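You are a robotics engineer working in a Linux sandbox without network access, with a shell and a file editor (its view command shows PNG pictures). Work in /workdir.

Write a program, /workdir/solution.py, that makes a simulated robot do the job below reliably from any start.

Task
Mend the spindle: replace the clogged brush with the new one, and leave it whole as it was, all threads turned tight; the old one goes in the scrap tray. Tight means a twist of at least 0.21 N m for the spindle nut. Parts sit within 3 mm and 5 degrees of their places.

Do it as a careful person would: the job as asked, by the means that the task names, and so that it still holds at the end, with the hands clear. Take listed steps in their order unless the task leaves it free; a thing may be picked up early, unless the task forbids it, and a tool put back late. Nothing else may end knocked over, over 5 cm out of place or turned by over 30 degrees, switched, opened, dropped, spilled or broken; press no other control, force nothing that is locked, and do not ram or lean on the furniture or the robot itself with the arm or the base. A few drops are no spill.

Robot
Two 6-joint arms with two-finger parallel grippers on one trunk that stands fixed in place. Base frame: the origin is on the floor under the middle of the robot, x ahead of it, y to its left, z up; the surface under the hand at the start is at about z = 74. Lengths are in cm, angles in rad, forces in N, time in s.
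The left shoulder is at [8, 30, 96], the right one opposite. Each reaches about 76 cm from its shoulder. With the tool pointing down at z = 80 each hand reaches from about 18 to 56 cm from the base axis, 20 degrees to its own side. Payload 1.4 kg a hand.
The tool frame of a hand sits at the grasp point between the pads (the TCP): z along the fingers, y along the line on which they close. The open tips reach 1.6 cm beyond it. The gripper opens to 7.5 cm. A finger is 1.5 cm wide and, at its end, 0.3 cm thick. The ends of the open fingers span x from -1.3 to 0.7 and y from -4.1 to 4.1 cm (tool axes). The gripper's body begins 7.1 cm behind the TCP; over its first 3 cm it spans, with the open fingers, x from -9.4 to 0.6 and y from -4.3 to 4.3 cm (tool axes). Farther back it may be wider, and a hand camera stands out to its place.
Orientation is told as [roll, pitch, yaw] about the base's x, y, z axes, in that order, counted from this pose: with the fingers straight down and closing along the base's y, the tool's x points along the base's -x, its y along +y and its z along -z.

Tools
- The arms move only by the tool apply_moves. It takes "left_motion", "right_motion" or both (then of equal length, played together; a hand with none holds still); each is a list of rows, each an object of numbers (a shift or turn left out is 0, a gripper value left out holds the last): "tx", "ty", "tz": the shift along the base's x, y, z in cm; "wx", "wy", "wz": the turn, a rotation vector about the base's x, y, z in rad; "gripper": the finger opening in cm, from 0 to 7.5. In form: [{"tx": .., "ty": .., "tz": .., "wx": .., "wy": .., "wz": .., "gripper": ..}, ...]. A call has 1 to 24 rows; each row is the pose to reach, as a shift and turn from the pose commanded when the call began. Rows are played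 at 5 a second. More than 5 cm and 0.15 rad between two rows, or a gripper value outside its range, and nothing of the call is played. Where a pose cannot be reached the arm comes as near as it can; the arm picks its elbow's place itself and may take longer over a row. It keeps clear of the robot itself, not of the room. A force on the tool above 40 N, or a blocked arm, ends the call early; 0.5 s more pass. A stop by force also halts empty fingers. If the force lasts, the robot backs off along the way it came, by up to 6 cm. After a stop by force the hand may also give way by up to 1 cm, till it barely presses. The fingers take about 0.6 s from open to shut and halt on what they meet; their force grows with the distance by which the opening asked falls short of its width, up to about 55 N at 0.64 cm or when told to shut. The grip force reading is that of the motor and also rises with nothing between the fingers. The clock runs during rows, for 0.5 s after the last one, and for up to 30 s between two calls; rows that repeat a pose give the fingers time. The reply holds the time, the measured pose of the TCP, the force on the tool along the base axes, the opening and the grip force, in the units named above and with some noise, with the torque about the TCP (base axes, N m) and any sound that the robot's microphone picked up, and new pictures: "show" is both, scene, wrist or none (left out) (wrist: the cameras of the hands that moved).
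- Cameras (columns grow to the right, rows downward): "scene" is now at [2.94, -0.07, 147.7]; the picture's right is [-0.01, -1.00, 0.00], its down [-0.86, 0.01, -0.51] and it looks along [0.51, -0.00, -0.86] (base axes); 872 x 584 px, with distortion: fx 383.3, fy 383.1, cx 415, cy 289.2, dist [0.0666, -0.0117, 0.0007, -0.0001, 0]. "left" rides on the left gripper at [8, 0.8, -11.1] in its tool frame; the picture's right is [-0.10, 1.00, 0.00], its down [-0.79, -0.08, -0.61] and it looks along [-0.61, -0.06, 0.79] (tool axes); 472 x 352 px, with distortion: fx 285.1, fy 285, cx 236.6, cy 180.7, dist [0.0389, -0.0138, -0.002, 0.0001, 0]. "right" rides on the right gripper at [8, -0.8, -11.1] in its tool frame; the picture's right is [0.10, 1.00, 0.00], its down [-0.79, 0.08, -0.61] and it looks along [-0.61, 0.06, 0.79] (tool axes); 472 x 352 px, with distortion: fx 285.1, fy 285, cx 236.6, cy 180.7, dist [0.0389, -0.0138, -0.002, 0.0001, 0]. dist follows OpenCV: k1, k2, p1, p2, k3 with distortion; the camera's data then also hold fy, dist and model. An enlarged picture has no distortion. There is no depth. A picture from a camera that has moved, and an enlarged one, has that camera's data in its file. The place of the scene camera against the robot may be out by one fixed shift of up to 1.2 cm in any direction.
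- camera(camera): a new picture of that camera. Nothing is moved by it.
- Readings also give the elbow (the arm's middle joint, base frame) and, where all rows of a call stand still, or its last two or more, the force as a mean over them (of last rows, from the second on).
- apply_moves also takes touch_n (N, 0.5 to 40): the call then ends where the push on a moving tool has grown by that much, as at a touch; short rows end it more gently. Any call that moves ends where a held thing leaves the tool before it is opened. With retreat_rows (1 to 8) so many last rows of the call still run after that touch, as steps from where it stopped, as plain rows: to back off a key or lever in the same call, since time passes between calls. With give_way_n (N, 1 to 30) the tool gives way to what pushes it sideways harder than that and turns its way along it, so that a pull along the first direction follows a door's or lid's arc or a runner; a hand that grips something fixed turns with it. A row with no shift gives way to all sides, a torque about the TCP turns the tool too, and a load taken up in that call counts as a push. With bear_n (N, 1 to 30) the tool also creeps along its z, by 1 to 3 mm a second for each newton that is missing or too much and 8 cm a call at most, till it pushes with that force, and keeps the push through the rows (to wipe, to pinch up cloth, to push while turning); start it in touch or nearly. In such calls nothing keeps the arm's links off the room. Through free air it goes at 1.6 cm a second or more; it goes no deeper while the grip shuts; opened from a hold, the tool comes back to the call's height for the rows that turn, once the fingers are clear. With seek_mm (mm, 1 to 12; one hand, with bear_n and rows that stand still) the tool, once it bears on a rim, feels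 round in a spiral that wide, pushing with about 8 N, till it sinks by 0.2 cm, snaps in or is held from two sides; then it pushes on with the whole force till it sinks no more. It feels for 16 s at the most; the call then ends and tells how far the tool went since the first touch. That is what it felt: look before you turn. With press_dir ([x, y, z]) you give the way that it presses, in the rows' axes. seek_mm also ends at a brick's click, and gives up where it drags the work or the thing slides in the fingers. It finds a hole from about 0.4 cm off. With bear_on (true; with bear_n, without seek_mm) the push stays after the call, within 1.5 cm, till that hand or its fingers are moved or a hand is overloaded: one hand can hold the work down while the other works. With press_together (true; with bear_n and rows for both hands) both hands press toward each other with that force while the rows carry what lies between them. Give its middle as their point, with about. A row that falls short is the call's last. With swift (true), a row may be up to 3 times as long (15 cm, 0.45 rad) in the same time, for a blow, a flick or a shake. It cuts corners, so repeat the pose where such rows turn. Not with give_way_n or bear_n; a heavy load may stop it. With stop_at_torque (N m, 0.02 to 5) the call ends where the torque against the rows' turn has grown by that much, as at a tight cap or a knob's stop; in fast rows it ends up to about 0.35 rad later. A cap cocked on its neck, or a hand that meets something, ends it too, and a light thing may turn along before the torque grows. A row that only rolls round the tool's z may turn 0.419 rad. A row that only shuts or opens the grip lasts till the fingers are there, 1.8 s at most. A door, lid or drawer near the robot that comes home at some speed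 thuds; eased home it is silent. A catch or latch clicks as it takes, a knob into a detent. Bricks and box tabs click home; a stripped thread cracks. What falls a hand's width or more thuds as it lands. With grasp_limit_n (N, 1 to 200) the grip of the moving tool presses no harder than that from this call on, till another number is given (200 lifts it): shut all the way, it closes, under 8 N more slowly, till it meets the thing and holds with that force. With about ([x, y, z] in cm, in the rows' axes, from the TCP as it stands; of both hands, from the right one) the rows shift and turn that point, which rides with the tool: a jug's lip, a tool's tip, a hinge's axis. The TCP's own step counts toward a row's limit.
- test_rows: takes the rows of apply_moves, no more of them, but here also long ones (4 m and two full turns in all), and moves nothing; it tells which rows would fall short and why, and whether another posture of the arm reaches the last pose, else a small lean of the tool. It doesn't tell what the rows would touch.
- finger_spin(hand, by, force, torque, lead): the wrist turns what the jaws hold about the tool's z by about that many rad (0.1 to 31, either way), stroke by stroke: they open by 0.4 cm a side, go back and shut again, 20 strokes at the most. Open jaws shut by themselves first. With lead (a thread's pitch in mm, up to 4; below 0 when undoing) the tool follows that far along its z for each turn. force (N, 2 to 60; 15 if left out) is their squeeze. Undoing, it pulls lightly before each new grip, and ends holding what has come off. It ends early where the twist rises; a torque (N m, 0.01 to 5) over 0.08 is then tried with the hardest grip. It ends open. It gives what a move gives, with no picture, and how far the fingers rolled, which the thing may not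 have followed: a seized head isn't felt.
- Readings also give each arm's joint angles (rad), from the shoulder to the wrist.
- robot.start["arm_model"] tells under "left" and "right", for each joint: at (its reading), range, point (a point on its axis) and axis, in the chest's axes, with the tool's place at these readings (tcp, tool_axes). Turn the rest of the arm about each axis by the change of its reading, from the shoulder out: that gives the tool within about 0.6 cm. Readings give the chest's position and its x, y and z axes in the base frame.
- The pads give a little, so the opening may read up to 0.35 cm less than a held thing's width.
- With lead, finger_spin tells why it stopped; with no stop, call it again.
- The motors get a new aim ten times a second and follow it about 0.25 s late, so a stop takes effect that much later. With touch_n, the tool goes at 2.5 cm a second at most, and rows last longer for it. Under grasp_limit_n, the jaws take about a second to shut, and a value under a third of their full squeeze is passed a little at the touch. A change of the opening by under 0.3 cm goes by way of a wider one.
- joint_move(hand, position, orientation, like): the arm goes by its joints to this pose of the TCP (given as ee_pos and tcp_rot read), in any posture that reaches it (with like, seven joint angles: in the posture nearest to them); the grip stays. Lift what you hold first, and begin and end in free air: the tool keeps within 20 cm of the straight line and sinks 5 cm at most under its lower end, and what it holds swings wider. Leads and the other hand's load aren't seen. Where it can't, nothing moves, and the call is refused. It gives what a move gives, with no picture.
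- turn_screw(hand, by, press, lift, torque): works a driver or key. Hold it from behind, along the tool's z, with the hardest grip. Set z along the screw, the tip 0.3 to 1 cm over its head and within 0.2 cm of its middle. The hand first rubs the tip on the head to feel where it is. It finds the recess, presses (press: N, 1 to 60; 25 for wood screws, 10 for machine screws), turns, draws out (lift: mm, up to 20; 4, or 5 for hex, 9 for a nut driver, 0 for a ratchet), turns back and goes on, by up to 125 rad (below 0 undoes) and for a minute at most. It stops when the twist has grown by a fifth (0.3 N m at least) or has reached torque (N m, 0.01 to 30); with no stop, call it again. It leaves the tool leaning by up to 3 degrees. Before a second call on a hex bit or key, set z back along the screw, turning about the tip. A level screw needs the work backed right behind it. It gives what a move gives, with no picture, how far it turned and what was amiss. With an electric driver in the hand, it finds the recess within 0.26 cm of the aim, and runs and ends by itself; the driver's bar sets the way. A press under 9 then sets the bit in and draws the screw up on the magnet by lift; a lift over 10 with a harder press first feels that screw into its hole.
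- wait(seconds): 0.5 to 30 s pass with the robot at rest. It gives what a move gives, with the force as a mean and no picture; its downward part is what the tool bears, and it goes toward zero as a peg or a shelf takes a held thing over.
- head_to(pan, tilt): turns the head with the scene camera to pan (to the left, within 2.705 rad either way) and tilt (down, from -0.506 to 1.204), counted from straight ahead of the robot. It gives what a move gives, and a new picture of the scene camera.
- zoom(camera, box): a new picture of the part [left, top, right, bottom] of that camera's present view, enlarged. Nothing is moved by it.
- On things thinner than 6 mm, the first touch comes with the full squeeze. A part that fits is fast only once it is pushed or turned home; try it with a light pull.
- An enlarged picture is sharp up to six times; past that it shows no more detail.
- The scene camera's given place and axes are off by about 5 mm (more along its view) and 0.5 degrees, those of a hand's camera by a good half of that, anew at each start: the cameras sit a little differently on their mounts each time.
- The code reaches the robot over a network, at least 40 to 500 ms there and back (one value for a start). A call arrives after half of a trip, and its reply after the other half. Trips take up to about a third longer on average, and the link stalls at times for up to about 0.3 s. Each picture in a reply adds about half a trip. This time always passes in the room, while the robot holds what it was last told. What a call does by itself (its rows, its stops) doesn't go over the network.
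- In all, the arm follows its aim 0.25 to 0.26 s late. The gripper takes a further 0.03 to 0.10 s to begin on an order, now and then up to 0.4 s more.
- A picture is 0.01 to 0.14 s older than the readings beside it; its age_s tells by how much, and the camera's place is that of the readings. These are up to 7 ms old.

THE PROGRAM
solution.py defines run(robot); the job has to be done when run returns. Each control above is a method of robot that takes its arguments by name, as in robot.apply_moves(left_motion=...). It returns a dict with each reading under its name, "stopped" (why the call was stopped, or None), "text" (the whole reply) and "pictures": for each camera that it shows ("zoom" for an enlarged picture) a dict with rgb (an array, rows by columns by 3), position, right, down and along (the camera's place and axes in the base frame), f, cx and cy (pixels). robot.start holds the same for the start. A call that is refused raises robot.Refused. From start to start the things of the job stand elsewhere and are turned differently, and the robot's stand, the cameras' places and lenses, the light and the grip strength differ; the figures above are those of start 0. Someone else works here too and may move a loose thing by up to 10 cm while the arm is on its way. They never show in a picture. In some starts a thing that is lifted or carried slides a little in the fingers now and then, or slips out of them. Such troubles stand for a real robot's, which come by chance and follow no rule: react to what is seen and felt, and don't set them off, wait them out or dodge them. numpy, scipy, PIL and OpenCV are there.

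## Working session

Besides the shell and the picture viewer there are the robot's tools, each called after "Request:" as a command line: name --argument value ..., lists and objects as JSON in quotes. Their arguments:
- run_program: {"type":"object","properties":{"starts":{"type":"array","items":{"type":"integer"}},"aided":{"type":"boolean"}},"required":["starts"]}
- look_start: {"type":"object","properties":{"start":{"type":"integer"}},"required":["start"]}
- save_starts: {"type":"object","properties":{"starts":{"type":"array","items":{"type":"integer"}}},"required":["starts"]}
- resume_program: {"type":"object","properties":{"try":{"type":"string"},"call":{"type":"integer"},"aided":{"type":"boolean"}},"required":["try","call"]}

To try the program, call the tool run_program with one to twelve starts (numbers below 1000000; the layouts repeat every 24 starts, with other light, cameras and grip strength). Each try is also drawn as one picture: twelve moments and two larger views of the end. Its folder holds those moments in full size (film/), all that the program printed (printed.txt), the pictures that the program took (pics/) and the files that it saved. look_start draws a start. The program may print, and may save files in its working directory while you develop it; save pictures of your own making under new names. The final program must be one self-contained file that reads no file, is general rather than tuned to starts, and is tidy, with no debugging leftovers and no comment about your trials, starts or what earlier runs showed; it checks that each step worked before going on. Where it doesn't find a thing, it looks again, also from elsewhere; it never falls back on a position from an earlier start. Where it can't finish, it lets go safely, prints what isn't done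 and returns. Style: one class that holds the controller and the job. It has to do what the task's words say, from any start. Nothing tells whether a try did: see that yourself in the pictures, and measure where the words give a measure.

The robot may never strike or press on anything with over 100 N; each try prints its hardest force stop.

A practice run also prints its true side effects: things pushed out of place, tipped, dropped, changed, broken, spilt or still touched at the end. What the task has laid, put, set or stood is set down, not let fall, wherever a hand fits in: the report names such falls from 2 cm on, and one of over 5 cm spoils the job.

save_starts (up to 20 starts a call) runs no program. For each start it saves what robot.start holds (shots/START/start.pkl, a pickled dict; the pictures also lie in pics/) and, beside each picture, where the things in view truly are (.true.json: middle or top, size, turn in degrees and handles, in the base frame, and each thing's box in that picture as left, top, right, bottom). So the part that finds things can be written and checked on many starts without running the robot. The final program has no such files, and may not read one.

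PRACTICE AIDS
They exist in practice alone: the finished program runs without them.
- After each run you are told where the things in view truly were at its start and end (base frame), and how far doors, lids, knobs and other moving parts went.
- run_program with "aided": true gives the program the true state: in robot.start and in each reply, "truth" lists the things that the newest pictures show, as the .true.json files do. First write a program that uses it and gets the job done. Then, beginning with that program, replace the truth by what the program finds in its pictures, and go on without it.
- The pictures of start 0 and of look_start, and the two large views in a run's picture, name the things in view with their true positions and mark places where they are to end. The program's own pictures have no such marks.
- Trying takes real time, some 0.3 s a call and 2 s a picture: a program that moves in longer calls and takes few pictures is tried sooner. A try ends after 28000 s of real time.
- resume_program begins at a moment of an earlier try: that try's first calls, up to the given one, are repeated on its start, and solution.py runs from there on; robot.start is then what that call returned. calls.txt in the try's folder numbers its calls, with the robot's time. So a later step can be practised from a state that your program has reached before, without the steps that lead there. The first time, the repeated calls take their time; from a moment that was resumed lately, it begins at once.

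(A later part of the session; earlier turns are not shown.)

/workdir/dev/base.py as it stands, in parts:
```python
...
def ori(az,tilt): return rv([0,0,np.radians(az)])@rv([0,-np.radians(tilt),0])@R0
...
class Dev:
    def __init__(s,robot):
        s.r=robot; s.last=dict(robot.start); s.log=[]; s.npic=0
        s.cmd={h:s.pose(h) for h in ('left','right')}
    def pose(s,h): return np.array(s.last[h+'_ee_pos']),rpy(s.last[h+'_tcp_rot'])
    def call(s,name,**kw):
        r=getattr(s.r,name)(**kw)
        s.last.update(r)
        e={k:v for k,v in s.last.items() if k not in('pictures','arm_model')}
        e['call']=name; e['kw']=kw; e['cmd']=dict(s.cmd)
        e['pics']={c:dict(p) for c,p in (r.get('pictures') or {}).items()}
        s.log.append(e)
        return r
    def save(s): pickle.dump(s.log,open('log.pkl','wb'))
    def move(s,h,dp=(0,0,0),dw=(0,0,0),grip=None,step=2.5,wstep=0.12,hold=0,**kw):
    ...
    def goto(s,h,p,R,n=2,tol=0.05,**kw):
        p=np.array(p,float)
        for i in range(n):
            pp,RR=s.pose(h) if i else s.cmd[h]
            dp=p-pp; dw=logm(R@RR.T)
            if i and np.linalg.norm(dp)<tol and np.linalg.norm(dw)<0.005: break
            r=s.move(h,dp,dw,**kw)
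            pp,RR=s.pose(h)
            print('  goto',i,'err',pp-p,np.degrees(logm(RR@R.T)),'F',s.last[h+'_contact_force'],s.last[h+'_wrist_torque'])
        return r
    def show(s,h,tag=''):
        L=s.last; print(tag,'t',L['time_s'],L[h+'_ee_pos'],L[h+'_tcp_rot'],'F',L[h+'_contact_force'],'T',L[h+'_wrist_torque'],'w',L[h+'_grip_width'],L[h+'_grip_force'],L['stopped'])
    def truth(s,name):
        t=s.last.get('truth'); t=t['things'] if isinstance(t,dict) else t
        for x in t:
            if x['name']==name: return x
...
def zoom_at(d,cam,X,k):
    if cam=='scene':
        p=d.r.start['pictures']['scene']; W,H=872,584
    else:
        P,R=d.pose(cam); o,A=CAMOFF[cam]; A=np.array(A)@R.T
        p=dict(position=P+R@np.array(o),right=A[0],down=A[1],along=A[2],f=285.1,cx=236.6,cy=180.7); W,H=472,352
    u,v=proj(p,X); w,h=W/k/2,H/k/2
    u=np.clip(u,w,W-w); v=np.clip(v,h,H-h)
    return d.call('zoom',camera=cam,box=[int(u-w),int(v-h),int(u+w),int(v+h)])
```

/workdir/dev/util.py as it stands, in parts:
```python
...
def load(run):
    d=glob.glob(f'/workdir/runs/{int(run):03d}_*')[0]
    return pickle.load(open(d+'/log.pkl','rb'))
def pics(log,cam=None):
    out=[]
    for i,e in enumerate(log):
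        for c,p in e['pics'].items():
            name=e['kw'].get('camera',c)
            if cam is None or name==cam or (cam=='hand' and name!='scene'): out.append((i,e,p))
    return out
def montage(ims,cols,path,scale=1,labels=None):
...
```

View /workdir/view/a.png

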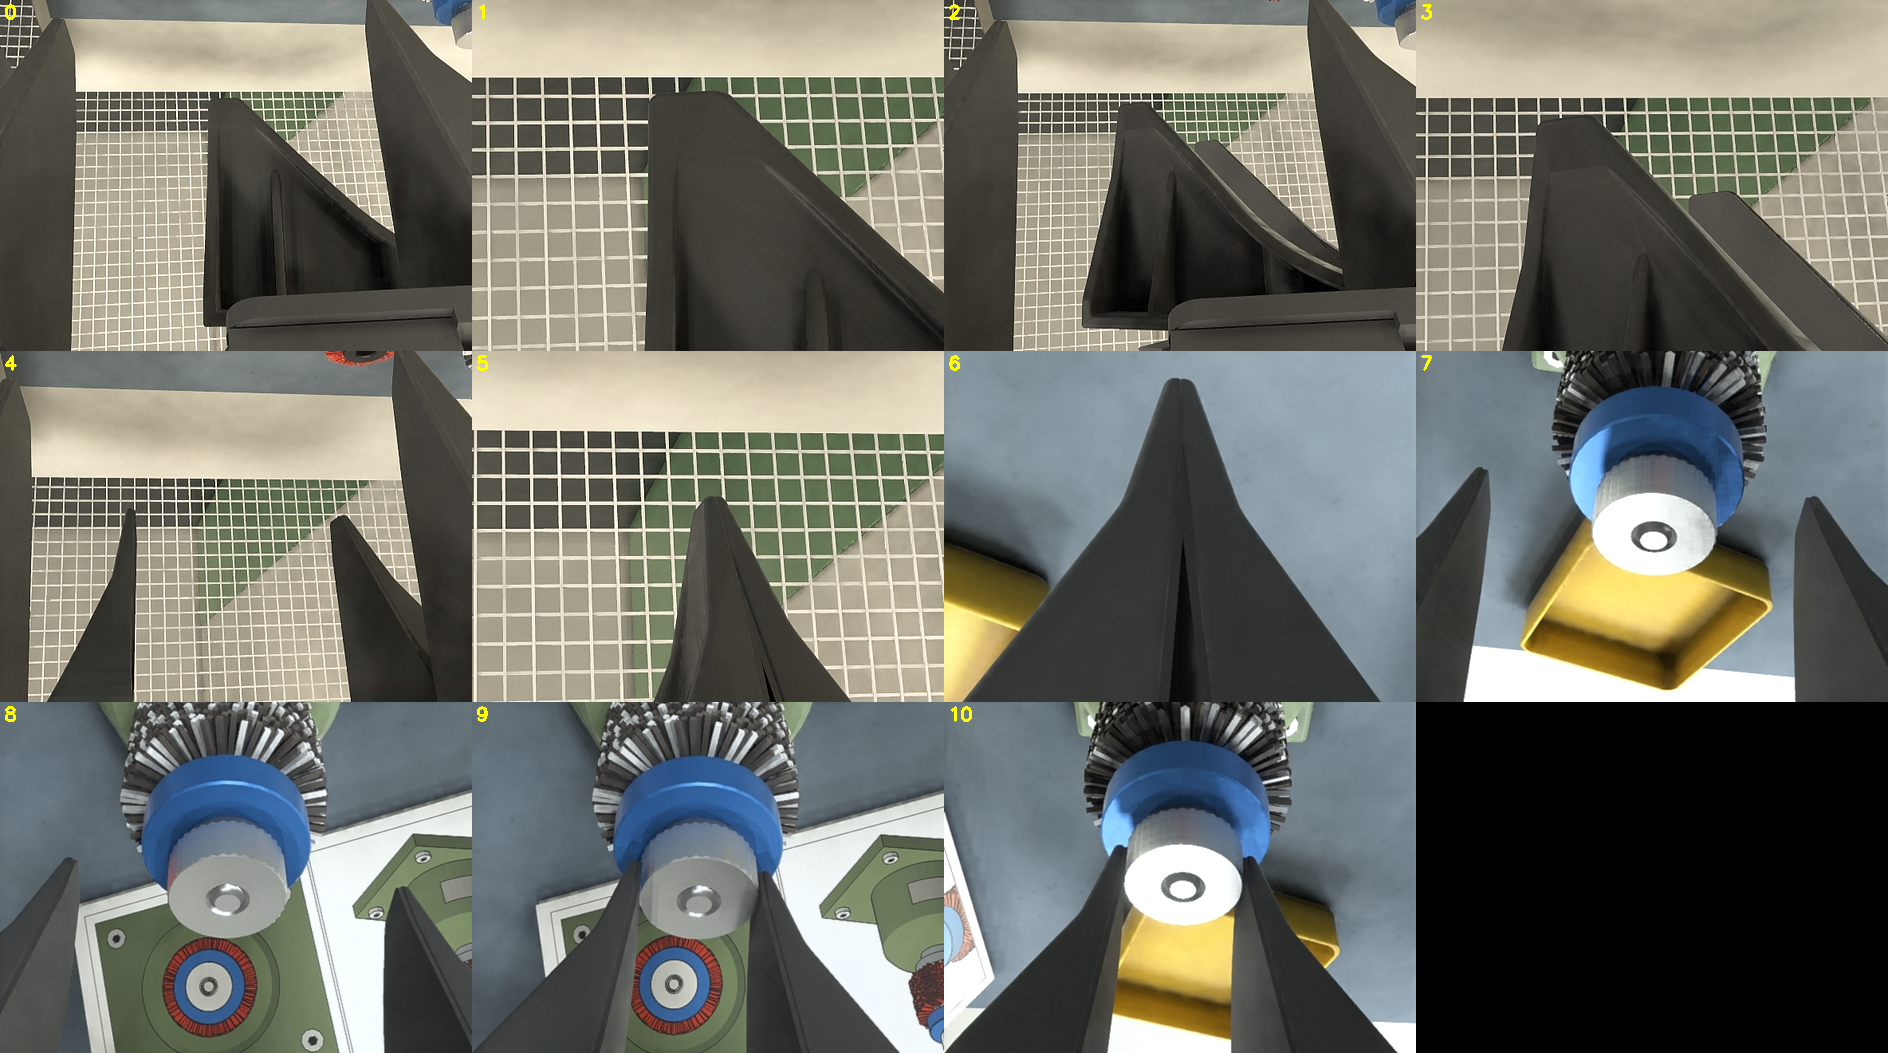

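View /workdir/view/b.png

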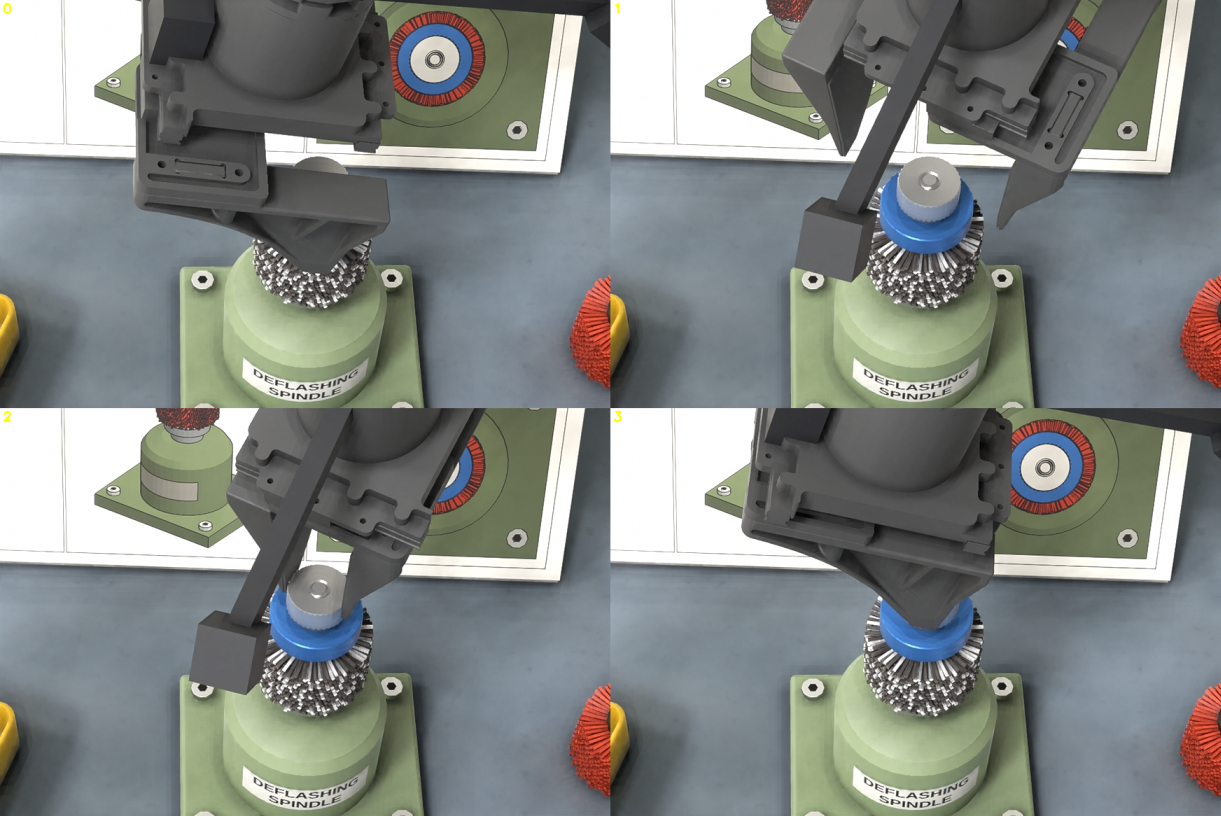

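```bash
cd /workdir; python3 - <<'EOF'
s=open('dev/base.py').read()
s=s.replace("pp,RR=s.pose(h) if i else s.cmd[h]","pp,RR=s.pose(h)")
s=s.replace("print('  goto',i","if s.verbose: print('  goto',i").replace("s.npic=0","s.verbose=False")
s=s.replace("p=d.r.start['pictures']['scene']; W,H=872,584","""if not hasattr(d,'scene'): d.scene=d.call('camera',camera='scene')['pictures']['scene']
        p=d.scene; W,H=872,584""")
open('dev/base.py','w').write(s)
EOF
cat > dev/e3.py <<'EOF'
def run(robot):
    d=Dev(robot); h='right'
    d.move(h,hold=1)
    N=np.array([44.3,-6,89.])
    z=90.3; tot=2.0
    for k in range(12):
        d.move(h,grip=4.2,hold=1)
        d.move(h,dw=[0,0,-2.8 if k else -2.3],wstep=0.145)
        d.goto(h,[44.15,-6.2,z],ori(-48,12),n=1)
        d.move(h,grip=0,hold=2,grasp_limit_n=30); d.show(h,'grip')
        d.move(h,dw=[0,0,2.8],dp=[0,0,0.08],wstep=0.145); d.show(h,'turn')
        tot+=2.8
        zoom_at(d,'right',N,2.2)
        t=d.truth('spindle nut'); print(k,tot,t)
        z=t['centre'][2]+1.2
        if t['tilt']>0 or t['centre'][2]>90.6: break
    d.save()
EOF
cat dev/base.py dev/e3.py > solution.py; tail -3 runs/005_start0/calls.txt
```

```text
38 53.0 s apply_moves
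39 53.1 s zoom
40 53.4 s zoom
```

Request:
resume_program --try "runs/005_start0" --call 38 --aided true

```text
start 0: the program ran to its end; ended at 217 s after 73 calls; force stops 0; side effects: bh nut is still touched; picture: runs/006_start0/film.png
truly, at the start (base frame, cm): new brush middle [44.6, -22.9, 76.0], turned 61.0 degrees; clamp flange middle [44.3, -6.0, 87.7], turned -90.0 degrees; spindle nut middle [44.3, -6.0, 89.1], turned -90.0 degrees; clogged brush middle [44.3, -6.0, 85.2], turned -90.0 degrees; scrap top [42.8, 16.6, 74.4], turned -110.0 degrees; scrap tray middle [42.8, 16.6, 75.6], turned -110.0 degrees; brass thumb nut middle [38.5, 46.5, 74.8], turned -90.0 degrees; brass thumb nut middle [45.1, 46.5, 74.8], turned -90.0 degrees; finger pad middle [30.8, 48.4, 75.5], turned -90.0 degrees; leaflet middle [66.6, -0.6, 87.3], turned -93.0 degrees
truly, at the end (base frame, cm): new brush middle [44.6, -22.9, 76.0], turned 61.0 degrees; clamp flange middle [44.3, -6.0, 87.7], turned -90.0 degrees; spindle nut middle [44.3, -6.0, 89.8], turned 133.0 degrees; clogged brush middle [44.3, -6.0, 85.2], turned -90.0 degrees; scrap top [42.8, 16.6, 74.4], turned -110.0 degrees; leaflet middle [66.6, -0.6, 87.3], turned -93.0 degrees; scrap tray middle [42.8, 16.6, 75.6], turned -110.0 degrees; finger pad middle [30.8, 48.4, 75.5], turned -90.0 degrees; brass thumb nut middle [38.5, 46.5, 74.8], turned -90.0 degrees; brass thumb nut middle [45.1, 46.5, 74.8], turned -90.0 degrees
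8] F [-1.4, -2.4, 0.7] T [-0.12, 0.33, -0.1] w 2.72 27.2 None
5 18.8 {'name': 'spindle nut', 'centre': [44.3, -6.0, 89.5], 'size': [2.8, 2.8, 1.6], 'yaw': -101.0, 'tilt': 0, 'foot_top_z': [88.7, 90.3]}
grip t 144.3 [44.27, -6.33, 90.47] [-0.004, -0.211, -0.845] F [0.8, 1.0, -0.1] T [-0.08, 0.02, 0.0] w 2.7 26.5 None
turn t 149.0 [44.4, -6.52, 90.52] [-0.004, -0.213, 1.937] F [0.2, 0.4, -0.3] T [-0.17, 0.31, -0.07] w 2.7 26.3 None
6 21.6 {'name': 'spindle nut', 'centre': [44.3, -6.0, 89.5], 'size': [2.8, 2.8, 1.6], 'yaw': 60.0, 'tilt': 0, 'foot_top_z': [88.7, 90.3]}
grip t 157.9 [44.25, -6.27, 90.52] [-0.005, -0.212, -0.841] F [-1.0, -0.8, 0.0] T [0.04, -0.01, 0.04] w 2.67 26.1 None
turn t 162.6 [44.34, -6.43, 90.57] [-0.016, -0.22, 1.944] F [4.7, 1.5, 0.8] T [-0.06, 0.44, -0.1] w 2.68 28.5 None
7 24.400000000000002 {'name': 'spindle nut', 'centre': [44.3, -6.0, 89.6], 'size': [2.8, 2.8, 1.6], 'yaw': -142.0, 'tilt': 0, 'foot_top_z': [88.8, 90.4]}
grip t 171.4 [44.28, -6.35, 90.7] [-0.002, -0.206, -0.843] F [1.9, 2.4, 1.7] T [-0.07, 0.05, 0.0] w 2.72 27.0 None
turn t 176.1 [44.41, -6.52, 90.72] [0.0, -0.206, 1.943] F [-7.9, -5.6, -1.0] T [0.05, -0.06, -0.08] w 2.7 26.0 None
8 27.200000000000003 {'name': 'spindle nut', 'centre': [44.3, -6.0, 89.6], 'size': [2.8, 2.8, 1.6], 'yaw': 17.0, 'tilt': 0, 'foot_top_z': [88.8, 90.4]}
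grip t 185.0 [44.28, -6.31, 90.73] [-0.002, -0.213, -0.845] F [-0.9, -0.1, 0.5] T [-0.06, 0.06, -0.05] w 2.72 26.9 None
turn t 189.6 [44.37, -6.47, 90.76] [-0.004, -0.218, 1.942] F [1.7, 0.4, -0.1] T [-0.12, 0.37, -0.1] w 2.71 28.2 None
9 30.000000000000004 {'name': 'spindle nut', 'centre': [44.3, -6.0, 89.7], 'size': [2.8, 2.8, 1.6], 'yaw': 178.0, 'tilt': 0, 'foot_top_z': [88.9, 90.5]}
grip t 198.5 [44.15, -6.17, 90.87] [0.002, -0.211, -0.839] F [0.7, 0.6, 0.2] T [-0.1, 0.14, 0.01] w 2.67 27.0 None
turn t 203.2 [44.45, -6.61, 90.86] [0.004, -0.206, 1.945] F [-8.7, -5.2, -3.9] T [0.04, 0.01, -0.12] w 2.66 26.2 None
10 32.800000000000004 {'name': 'spindle nut', 'centre': [44.3, -6.0, 89.7], 'size': [2.8, 2.8, 1.6], 'yaw': -23.0, 'tilt': 0, 'foot_top_z': [88.9, 90.5]}
grip t 212.1 [44.17, -6.2, 90.89] [-0.005, -0.213, -0.839] F [-2.5, -2.7, -0.2] T [0.02, -0.08, -0.02] w 2.75 26.4 None
turn t 216.7 [44.42, -6.66, 90.86] [-0.015, -0.208, 1.941] F [-7.3, -4.6, 1.0] T [-0.05, -0.07, -0.06] w 2.73 28.4 None
11 35.6 {'name': 'spindle nut', 'centre': [44.3, -6.0, 89.8], 'size': [2.8, 2.8, 1.6], 'yaw': 133.0, 'tilt': 0, 'foot_top_z': [89.0, 90.6]}
```

```bash
cd /workdir; tail -3 runs/006_start0/calls.txt; head -3 runs/006_start0/calls.txt;  cat > dev/e3.py <<'EOF'
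def run(robot):
    d=Dev(robot); h='right'
    d.move(h,hold=1)
    N=np.array([44.3,-6,90.])
    z=91.0; tot=35.6
    for k in range(20):
        d.move(h,grip=4.0,hold=1)
        d.move(h,dw=[0,0,-2.8],wstep=0.3,swift=True)
        d.goto(h,[44.2,-6.25,z],ori(-48,12),n=1)
        d.move(h,grip=0,hold=2,grasp_limit_n=30); d.show(h,'grip')
        d.move(h,dw=[0,0,2.8],dp=[0,0,0.08],wstep=0.25,swift=True); d.show(h,'turn')
        tot+=2.8
        zoom_at(d,'right',N,2.2)
        t=d.truth('spindle nut'); print(k,round(tot,1),t['centre'],t['yaw'],t['tilt'],[l for l in d.log[-2]['text'].split('\n') if not l.startswith(('left_','right_','chest','head','time','right joints'))])
        z=t['centre'][2]+1.2
        if t['tilt']>0 or t['centre'][2]>90.7 or abs(t['centre'][0]-44.3)>0.05: break
    d.save()
EOF
cat dev/base.py dev/e3.py > solution.py
```

```text
109 212.1 s apply_moves
110 216.7 s apply_moves
111 216.9 s zoom
1 1.6 s apply_moves
2 3.9 s apply_moves
3 4.7 s apply_moves
```

Request:
resume_program --try "runs/006_start0" --call 110 --aided true

```text
start 0: the program ran to its end; ended at 228 s after 7 calls; force stops 0; side effects: bh nut is still touched; picture: runs/007_start0/film.png
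truly, at the start (base frame, cm): new brush middle [44.6, -22.9, 76.0], turned 61.0 degrees; clamp flange middle [44.3, -6.0, 87.7], turned -90.0 degrees; spindle nut middle [44.3, -6.0, 89.1], turned -90.0 degrees; clogged brush middle [44.3, -6.0, 85.2], turned -90.0 degrees; scrap top [42.8, 16.6, 74.4], turned -110.0 degrees; scrap tray middle [42.8, 16.6, 75.6], turned -110.0 degrees; brass thumb nut middle [38.5, 46.5, 74.8], turned -90.0 degrees; brass thumb nut middle [45.1, 46.5, 74.8], turned -90.0 degrees; finger pad middle [30.8, 48.4, 75.5], turned -90.0 degrees; leaflet middle [66.6, -0.6, 87.3], turned -93.0 degrees
truly, at the end (base frame, cm): new brush middle [44.6, -22.9, 76.0], turned 61.0 degrees; clamp flange middle [44.3, -6.0, 87.7], turned -90.0 degrees; spindle nut middle [44.3, -6.0, 89.9], turned -67.0 degrees; clogged brush middle [44.3, -6.0, 85.2], turned -90.0 degrees; scrap top [42.8, 16.6, 74.4], turned -110.0 degrees; leaflet middle [66.6, -0.6, 87.3], turned -93.0 degrees; scrap tray middle [42.8, 16.6, 75.6], turned -110.0 degrees; finger pad middle [30.8, 48.4, 75.5], turned -90.0 degrees; brass thumb nut middle [38.5, 46.5, 74.8], turned -90.0 degrees; brass thumb nut middle [45.1, 46.5, 74.8], turned -90.0 degrees
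grip t 224.4 [44.29, -6.34, 90.89] [0.0, -0.207, -0.843] F [0.6, 1.0, 0.1] T [-0.08, 0.05, 0.0] w 2.73 26.8 None
turn t 227.5 [44.45, -6.51, 90.98] [-0.003, -0.206, 1.949] F [2.3, 0.7, 0.6] T [0.04, -0.02, -0.08] w 2.75 26.6 None
0 38.4 [44.3, -6.0, 89.9] -67.0 1 []
```

```bash
cd /workdir; cat runs/007_start0/printed.txt | cut -c1-170; python3 -c "
import sys; sys.path.insert(0,'dev')
from util import *
L=load(7)
P=pics(L,'hand')[-4:]; montage([p['rgb'] for i,e,p in P],4,'view/a.png')
"
```

```text
grip t 224.4 [44.29, -6.34, 90.89] [0.0, -0.207, -0.843] F [0.6, 1.0, 0.1] T [-0.08, 0.05, 0.0] w 2.73 26.8 None
turn t 227.5 [44.45, -6.51, 90.98] [-0.003, -0.206, 1.949] F [2.3, 0.7, 0.6] T [0.04, -0.02, -0.08] w 2.75 26.6 None
0 38.4 [44.3, -6.0, 89.9] -67.0 1 []
```

```bash
cd /workdir
cat > dev/e4.py <<'EOF'
def T(d,n):
    t=d.truth(n); print('   truth',n,t and (t['centre'],t['yaw'],t['tilt'])); return t
def extra(d): 
    e=[l for l in d.last['text'].split('\n') if not l.startswith(('left_','right_','chest','head','time','right joints'))]
    if e: print('   TEXT',e)
def run(robot):
    d=Dev(robot); h='right'
    N=np.array([44.3,-6,90.])
    z=91.0
    for k in range(6):
        d.move(h,grip=4.0,hold=1)
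        d.move(h,dw=[0,0,-2.8],wstep=0.3,swift=True)
        d.goto(h,[44.2,-6.25,z],ori(-48,12),n=1)
        d.move(h,grip=0,hold=2,grasp_limit_n=30); d.show(h,'grip')
        d.move(h,dw=[0,0,2.8],dp=[0,0,0.08],wstep=0.25,swift=True); d.show(h,'turn')
        for j in range(3):
            d.move(h,dp=[0,0,0.3],hold=1); d.show(h,'pull'); extra(d)
        zoom_at(d,'right',N,2.2)
        t=T(d,'spindle nut')
        if t['centre'][2]>90.3: break
        d.move(h,dp=[0,0,-0.9])
    d.goto(h,[44.2,-6.25,93.2],ori(32,12),n=2); d.show(h,'hover')
    zoom_at(d,'right',N+[0,0,1],2.5); zoom_at(d,'scene',N,6); T(d,'spindle nut')
    def put(xy,z,tilt,name):
        p,R=d.pose(h)
        d.goto(h,[*xy,p[2]],ori(20,tilt),n=1)
        d.goto(h,[*xy,z+1.5],ori(20,tilt),n=1); d.show(h,'above')
        for j in range(7):
            d.move(h,dp=[0,0,-0.3],hold=1); d.show(h,'down')
        d.move(h,dp=[0,0,0.3],hold=1)
        d.move(h,grip=7.5,hold=1); extra(d)
        d.move(h,dp=[0,0,4])
        zoom_at(d,'right',[*xy,75],2.5); zoom_at(d,'scene',[*xy,75],6); T(d,name)
        d.goto(h,[*xy,95],ori(20,tilt),n=1)
    put((31,-12),76,12,'spindle nut')
    d.goto(h,[44.2,-6.2,94],ori(32,20),n=1)
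    zoom_at(d,'right',N+[0,0,-2],2.5); zoom_at(d,'scene',N,6)
    d.goto(h,[43.8,-6.5,89.2],ori(32,20),n=2); d.show(h,'at flange')
    zoom_at(d,'right',N+[0,0,-2],2)
    d.move(h,grip=0,hold=2,grasp_limit_n=25); d.show(h,'grip')
    for j in range(4):
        d.move(h,dp=[0,0,1.0],hold=1); d.show(h,'pull'); extra(d)
    zoom_at(d,'right',N+[0,0,0],2); zoom_at(d,'scene',N,6); T(d,'clamp flange')
    put((31,-22),76,20,'clamp flange')
    d.goto(h,[44.2,-6.2,94],ori(32,30),n=1)
    zoom_at(d,'right',N+[0,0,-2],2.5); zoom_at(d,'scene',N,6)
    d.goto(h,[43.8,-6.5,86.2],ori(32,30),n=2); d.show(h,'at brush')
    zoom_at(d,'right',N+[0,0,-4],1.5)
    d.move(h,grip=0,hold=2,grasp_limit_n=25); d.show(h,'grip')
    for j in range(8):
        d.move(h,dp=[0,0,1.0],hold=1); d.show(h,'pull'); extra(d)
    zoom_at(d,'right',N+[0,0,1],1.5); zoom_at(d,'scene',N,6); T(d,'clogged brush')
    d.goto(h,[41,10,94],ori(48,30),n=1)
    d.goto(h,[41.5,15,86],ori(52,30),n=1); d.show(h,'over tray')
    d.goto(h,[41.5,15,78.5],ori(52,30),n=1); d.show(h,'in tray')
    for j in range(5):
        d.move(h,dp=[0,0,-0.3],hold=1); d.show(h,'down')
    zoom_at(d,'scene',[42,16,76],4); 
    d.move(h,grip=7.5,hold=1); extra(d)
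    d.move(h,dp=[0,0,8])
    zoom_at(d,'right',[42,16,76],1.3); T(d,'clogged brush')
    d.goto(h,[38,5,96],ori(48,30),n=1)
    d.goto(h,[36,-14,96],ori(32,20),n=1)
    zoom_at(d,'scene',N+[0,0,-4],6)
    zoom_at(d,'right',N+[0,0,-8],1.2)
    zoom_at(d,'right',N+[0,0,-4],3)
    d.goto(h,[36,-12,86],ori(32,40),n=1)
    zoom_at(d,'right',N+[0,0,-8],1.0)
    zoom_at(d,'right',N+[0,0,-4],2.5)
    zoom_at(d,'right',N+[0,0,-1],5)
    d.save()
EOF
cat dev/base.py dev/e4.py > solution.py
```

```text
(no output)
```

Request:
resume_program --try "runs/006_start0" --call 110 --aided true

```text
start 0: the program ran to its end; ended at 320 s after 95 calls; force stops 0; side effects: none; picture: runs/008_start0/film.png
truly, at the start (base frame, cm): new brush middle [44.6, -22.9, 76.0], turned 61.0 degrees; clamp flange middle [44.3, -6.0, 87.7], turned -90.0 degrees; spindle nut middle [44.3, -6.0, 89.1], turned -90.0 degrees; clogged brush middle [44.3, -6.0, 85.2], turned -90.0 degrees; scrap top [42.8, 16.6, 74.4], turned -110.0 degrees; scrap tray middle [42.8, 16.6, 75.6], turned -110.0 degrees; brass thumb nut middle [38.5, 46.5, 74.8], turned -90.0 degrees; brass thumb nut middle [45.1, 46.5, 74.8], turned -90.0 degrees; finger pad middle [30.8, 48.4, 75.5], turned -90.0 degrees; leaflet middle [66.6, -0.6, 87.3], turned -93.0 degrees
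truly, at the end (base frame, cm): new brush middle [44.6, -22.9, 76.0], turned 61.0 degrees; clamp flange middle [31.5, -21.5, 74.5], turned -103.0 degrees; spindle nut middle [31.5, -11.2, 74.8], turned -159.0 degrees; clogged brush middle [41.7, 16.3, 76.4], turned -70.0 degrees; scrap top [42.8, 16.6, 74.4], turned -110.0 degrees; scrap tray middle [42.8, 16.6, 75.6], turned -110.0 degrees; leaflet middle [66.6, -0.6, 87.3], turned -93.0 degrees; finger pad middle [30.8, 48.4, 75.5], turned -90.0 degrees; brass thumb nut middle [38.5, 46.5, 74.8], turned -90.0 degrees; brass thumb nut middle [45.1, 46.5, 74.8], turned -90.0 degrees
0.72, -22.13, 76.08] [0.002, -0.34, 0.349] F [0.2, 0.8, -0.8] T [-0.03, 0.04, 0.0] w 4.09 21.2 None
down t 274.9 [30.74, -22.14, 75.81] [0.001, -0.342, 0.349] F [1.0, -0.4, 0.7] T [-0.03, 0.04, 0.0] w 4.09 21.2 None
down t 276.0 [30.75, -22.18, 75.67] [0.002, -0.342, 0.347] F [0.3, 1.8, 2.7] T [-0.1, 0.06, -0.08] w 4.09 21.4 None
   truth clamp flange ([31.5, -21.5, 74.5], -103.0, 0)
at brush t 287.2 [43.86, -6.38, 86.23] [0.001, -0.526, 0.558] F [0.3, -0.2, 0.6] T [-0.01, -0.01, -0.01] w 7.5 0.0 None
grip t 289.7 [43.8, -6.61, 85.94] [-0.011, -0.518, 0.563] F [-1.8, -0.8, -0.7] T [0.04, -0.05, -0.02] w 5.43 21.7 None
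pull t 290.7 [43.77, -6.62, 86.25] [-0.012, -0.509, 0.565] F [1.3, -0.3, 1.0] T [-0.02, 0.06, 0.08] w 5.43 20.9 None
pull t 291.8 [43.82, -6.66, 87.25] [-0.011, -0.511, 0.564] F [0.1, 0.6, -1.3] T [0.02, -0.08, -0.02] w 5.43 20.9 None
pull t 292.9 [43.82, -6.66, 88.21] [-0.011, -0.511, 0.564] F [0.9, 0.4, -2.3] T [0.02, -0.06, -0.01] w 5.43 21.2 None
pull t 293.9 [43.84, -6.65, 89.25] [-0.011, -0.511, 0.564] F [0.5, 0.7, -1.5] T [0.01, -0.03, -0.02] w 5.43 21.2 None
pull t 295.0 [43.83, -6.61, 90.21] [-0.01, -0.51, 0.564] F [0.4, -0.2, -1.9] T [0.05, -0.04, 0.01] w 5.43 21.1 None
pull t 296.0 [43.68, -6.76, 91.06] [-0.01, -0.501, 0.563] F [0.0, -0.9, -1.9] T [0.0, -0.03, 0.02] w 5.43 20.9 None
pull t 297.1 [43.71, -6.78, 92.11] [-0.01, -0.501, 0.563] F [-0.3, 1.5, -1.7] T [-0.04, -0.07, 0.0] w 5.43 21.2 None
pull t 298.2 [43.69, -6.77, 93.01] [-0.01, -0.494, 0.564] F [-2.7, -1.9, -4.6] T [0.02, -0.09, 0.03] w 5.43 21.5 None
   truth clogged brush ([44.0, -6.1, 92.2], -91.0, 1)
over tray t 302.2 [41.31, 14.81, 86.02] [-0.001, -0.515, 0.904] F [-4.4, -6.3, -1.2] T [-0.05, 0.0, -0.01] w 5.43 21.5 None
in tray t 303.9 [41.61, 15.04, 78.55] [0.005, -0.525, 0.911] F [-6.6, -5.9, 0.0] T [0.03, -0.09, 0.0] w 5.43 21.0 None
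down t 305.0 [41.51, 15.12, 78.43] [0.004, -0.526, 0.915] F [-2.3, -2.0, -1.1] T [-0.03, 0.01, -0.01] w 5.43 21.2 None
down t 306.1 [41.49, 15.04, 77.92] [0.003, -0.52, 0.913] F [-2.1, -1.3, 0.0] T [-0.04, 0.01, -0.03] w 5.43 20.9 None
down t 307.1 [41.57, 15.16, 77.74] [0.004, -0.523, 0.913] F [-0.4, -2.5, -0.4] T [-0.06, 0.01, -0.04] w 5.43 20.8 None
down t 308.2 [41.61, 15.29, 77.56] [0.004, -0.529, 0.915] F [1.4, 2.4, -0.5] T [-0.05, 0.01, 0.0] w 5.43 21.4 None
down t 309.2 [41.51, 15.35, 77.31] [0.004, -0.529, 0.916] F [5.2, 5.9, -1.7] T [-0.1, 0.08, 0.06] w 5.43 20.9 None
   truth clogged brush ([41.7, 16.3, 76.4], -70.0, 0)
```

```bash
cd /workdir; cat runs/008_start0/printed.txt | sed 's/ None//' | cut -c1-140; python3 -c "
import sys; sys.path.insert(0,'dev')
from util import *
L=load(8)
P=pics(L,'hand'); montage([p['rgb'] for i,e,p in P],4,'view/a.png')
P=pics(L,'scene')[1:]; montage([p['rgb'][:,140:730] for i,e,p in P],4,'view/b.png',0.7)
"
```

```text
grip t 223.4 [44.22, -6.25, 91.01] [-0.003, -0.211, -0.843] F [-0.6, 0.5, 0.3] T [-0.05, 0.01, 0.0] w 2.75 26.7
turn t 226.4 [44.41, -6.61, 91.01] [-0.005, -0.207, 1.946] F [-5.3, -3.4, -0.3] T [0.01, -0.08, -0.07] w 2.75 26.9
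pull t 227.5 [44.4, -6.61, 91.19] [-0.003, -0.206, 1.946] F [-1.2, -1.6, -0.7] T [0.02, 0.0, -0.01] w 2.75 27.0
pull t 228.6 [44.38, -6.55, 91.3] [-0.003, -0.206, 1.946] F [-1.4, -0.9, -1.5] T [-0.02, -0.01, -0.04] w 2.75 27.0
pull t 229.6 [44.38, -6.56, 91.66] [-0.002, -0.206, 1.946] F [-0.5, -1.3, -1.3] T [-0.03, -0.02, -0.02] w 2.73 27.1
   truth spindle nut ([44.2, -6.0, 90.5], -68.0, 1)
hover t 233.8 [44.14, -6.19, 93.04] [0.0, -0.209, 0.56] F [2.3, 1.4, 0.0] T [-0.02, 0.01, 0.0] w 2.73 25.9
   truth spindle nut ([44.2, -5.5, 91.9], -147.0, 2)
above t 238.4 [31.12, -11.97, 77.78] [0.0, -0.215, 0.347] F [0.4, -1.1, 1.8] T [-0.04, 0.07, 0.02] w 2.73 26.5
down t 239.5 [31.15, -11.97, 77.46] [0.0, -0.213, 0.347] F [0.6, -1.0, -0.9] T [-0.02, 0.03, -0.01] w 2.73 26.5
down t 240.6 [31.06, -11.97, 77.14] [0.0, -0.213, 0.349] F [0.4, -1.0, -0.7] T [-0.01, 0.01, 0.04] w 2.73 27.1
down t 241.6 [31.15, -11.91, 76.89] [0.0, -0.214, 0.347] F [0.8, -0.1, 0.7] T [-0.01, 0.0, 0.02] w 2.73 26.8
down t 242.7 [31.14, -11.9, 76.55] [0.0, -0.213, 0.349] F [0.2, -0.1, 0.4] T [-0.02, 0.01, 0.02] w 2.73 26.8
down t 243.7 [31.19, -11.9, 76.32] [0.0, -0.215, 0.347] F [0.5, -0.5, 0.5] T [0.0, 0.05, 0.02] w 2.73 27.3
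down t 244.8 [31.12, -11.85, 75.99] [0.0, -0.215, 0.349] F [0.7, -0.5, 2.0] T [0.0, 0.03, 0.0] w 2.73 26.7
down t 245.9 [31.12, -11.85, 75.97] [0.0, -0.215, 0.349] F [0.2, -0.7, 3.6] T [-0.06, 0.03, -0.03] w 2.73 26.3
   truth spindle nut ([31.5, -11.2, 74.8], -159.0, 0)
at flange t 256.2 [43.6, -6.54, 88.9] [0.002, -0.34, 0.56] F [0.5, -0.1, 1.3] T [-0.02, 0.06, 0.03] w 7.5 0.1
grip t 259.5 [43.78, -6.73, 88.87] [-0.004, -0.342, 0.562] F [1.4, 1.0, 0.1] T [-0.04, 0.0, 0.01] w 4.09 21.1
pull t 260.6 [43.78, -6.73, 89.29] [-0.004, -0.337, 0.562] F [0.0, 0.2, -0.8] T [0.06, -0.05, 0.0] w 4.09 21.2
pull t 261.6 [43.62, -6.87, 90.36] [-0.003, -0.33, 0.56] F [0.2, -0.4, -1.3] T [0.0, -0.05, 0.01] w 4.09 21.5
pull t 262.7 [43.58, -6.82, 91.39] [-0.003, -0.33, 0.562] F [0.1, -0.6, -2.1] T [0.02, -0.02, 0.03] w 4.09 21.3
pull t 263.8 [43.57, -6.76, 92.39] [-0.003, -0.328, 0.562] F [0.5, 0.2, -1.9] T [0.01, -0.06, 0.02] w 4.09 21.2
   truth clamp flange ([44.1, -6.1, 91.2], -91.0, 1)
above t 268.6 [30.68, -22.11, 77.62] [0.002, -0.34, 0.349] F [-0.7, 0.1, 1.0] T [-0.05, 0.05, 0.02] w 4.09 21.5
down t 269.6 [30.72, -22.11, 77.22] [0.002, -0.342, 0.349] F [0.2, -0.4, 0.7] T [-0.03, 0.04, -0.01] w 4.09 21.5
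down t 270.7 [30.62, -22.15, 77.01] [0.002, -0.34, 0.349] F [0.4, 0.1, 0.8] T [-0.02, 0.01, 0.0] w 4.09 21.0
down t 271.7 [30.64, -22.14, 76.65] [0.002, -0.339, 0.349] F [-0.6, 0.7, 0.4] T [-0.01, 0.03, 0.01] w 4.09 21.0
down t 272.8 [30.75, -22.13, 76.41] [0.002, -0.342, 0.349] F [-0.6, 0.3, 1.2] T [0.02, 0.03, 0.05] w 4.09 21.0
down t 273.9 [30.72, -22.13, 76.08] [0.002, -0.34, 0.349] F [0.2, 0.8, -0.8] T [-0.03, 0.04, 0.0] w 4.09 21.2
down t 274.9 [30.74, -22.14, 75.81] [0.001, -0.342, 0.349] F [1.0, -0.4, 0.7] T [-0.03, 0.04, 0.0] w 4.09 21.2
down t 276.0 [30.75, -22.18, 75.67] [0.002, -0.342, 0.347] F [0.3, 1.8, 2.7] T [-0.1, 0.06, -0.08] w 4.09 21.4
   truth clamp flange ([31.5, -21.5, 74.5], -103.0, 0)
at brush t 287.2 [43.86, -6.38, 86.23] [0.001, -0.526, 0.558] F [0.3, -0.2, 0.6] T [-0.01, -0.01, -0.01] w 7.5 0.0
grip t 289.7 [43.8, -6.61, 85.94] [-0.011, -0.518, 0.563] F [-1.8, -0.8, -0.7] T [0.04, -0.05, -0.02] w 5.43 21.7
pull t 290.7 [43.77, -6.62, 86.25] [-0.012, -0.509, 0.565] F [1.3, -0.3, 1.0] T [-0.02, 0.06, 0.08] w 5.43 20.9
pull t 291.8 [43.82, -6.66, 87.25] [-0.011, -0.511, 0.564] F [0.1, 0.6, -1.3] T [0.02, -0.08, -0.02] w 5.43 20.9
pull t 292.9 [43.82, -6.66, 88.21] [-0.011, -0.511, 0.564] F [0.9, 0.4, -2.3] T [0.02, -0.06, -0.01] w 5.43 21.2
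pull t 293.9 [43.84, -6.65, 89.25] [-0.011, -0.511, 0.564] F [0.5, 0.7, -1.5] T [0.01, -0.03, -0.02] w 5.43 21.2
pull t 295.0 [43.83, -6.61, 90.21] [-0.01, -0.51, 0.564] F [0.4, -0.2, -1.9] T [0.05, -0.04, 0.01] w 5.43 21.1
pull t 296.0 [43.68, -6.76, 91.06] [-0.01, -0.501, 0.563] F [0.0, -0.9, -1.9] T [0.0, -0.03, 0.02] w 5.43 20.9
pull t 297.1 [43.71, -6.78, 92.11] [-0.01, -0.501, 0.563] F [-0.3, 1.5, -1.7] T [-0.04, -0.07, 0.0] w 5.43 21.2
pull t 298.2 [43.69, -6.77, 93.01] [-0.01, -0.494, 0.564] F [-2.7, -1.9, -4.6] T [0.02, -0.09, 0.03] w 5.43 21.5
   truth clogged brush ([44.0, -6.1, 92.2], -91.0, 1)
over tray t 302.2 [41.31, 14.81, 86.02] [-0.001, -0.515, 0.904] F [-4.4, -6.3, -1.2] T [-0.05, 0.0, -0.01] w 5.43 21.5
in tray t 303.9 [41.61, 15.04, 78.55] [0.005, -0.525, 0.911] F [-6.6, -5.9, 0.0] T [0.03, -0.09, 0.0] w 5.43 21.0
down t 305.0 [41.51, 15.12, 78.43] [0.004, -0.526, 0.915] F [-2.3, -2.0, -1.1] T [-0.03, 0.01, -0.01] w 5.43 21.2
down t 306.1 [41.49, 15.04, 77.92] [0.003, -0.52, 0.913] F [-2.1, -1.3, 0.0] T [-0.04, 0.01, -0.03] w 5.43 20.9
down t 307.1 [41.57, 15.16, 77.74] [0.004, -0.523, 0.913] F [-0.4, -2.5, -0.4] T [-0.06, 0.01, -0.04] w 5.43 20.8
down t 308.2 [41.61, 15.29, 77.56] [0.004, -0.529, 0.915] F [1.4, 2.4, -0.5] T [-0.05, 0.01, 0.0] w 5.43 21.4
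down t 309.2 [41.51, 15.35, 77.31] [0.004, -0.529, 0.916] F [5.2, 5.9, -1.7] T [-0.1, 0.08, 0.06] w 5.43 20.9
   truth clogged brush ([41.7, 16.3, 76.4], -70.0, 0)
```

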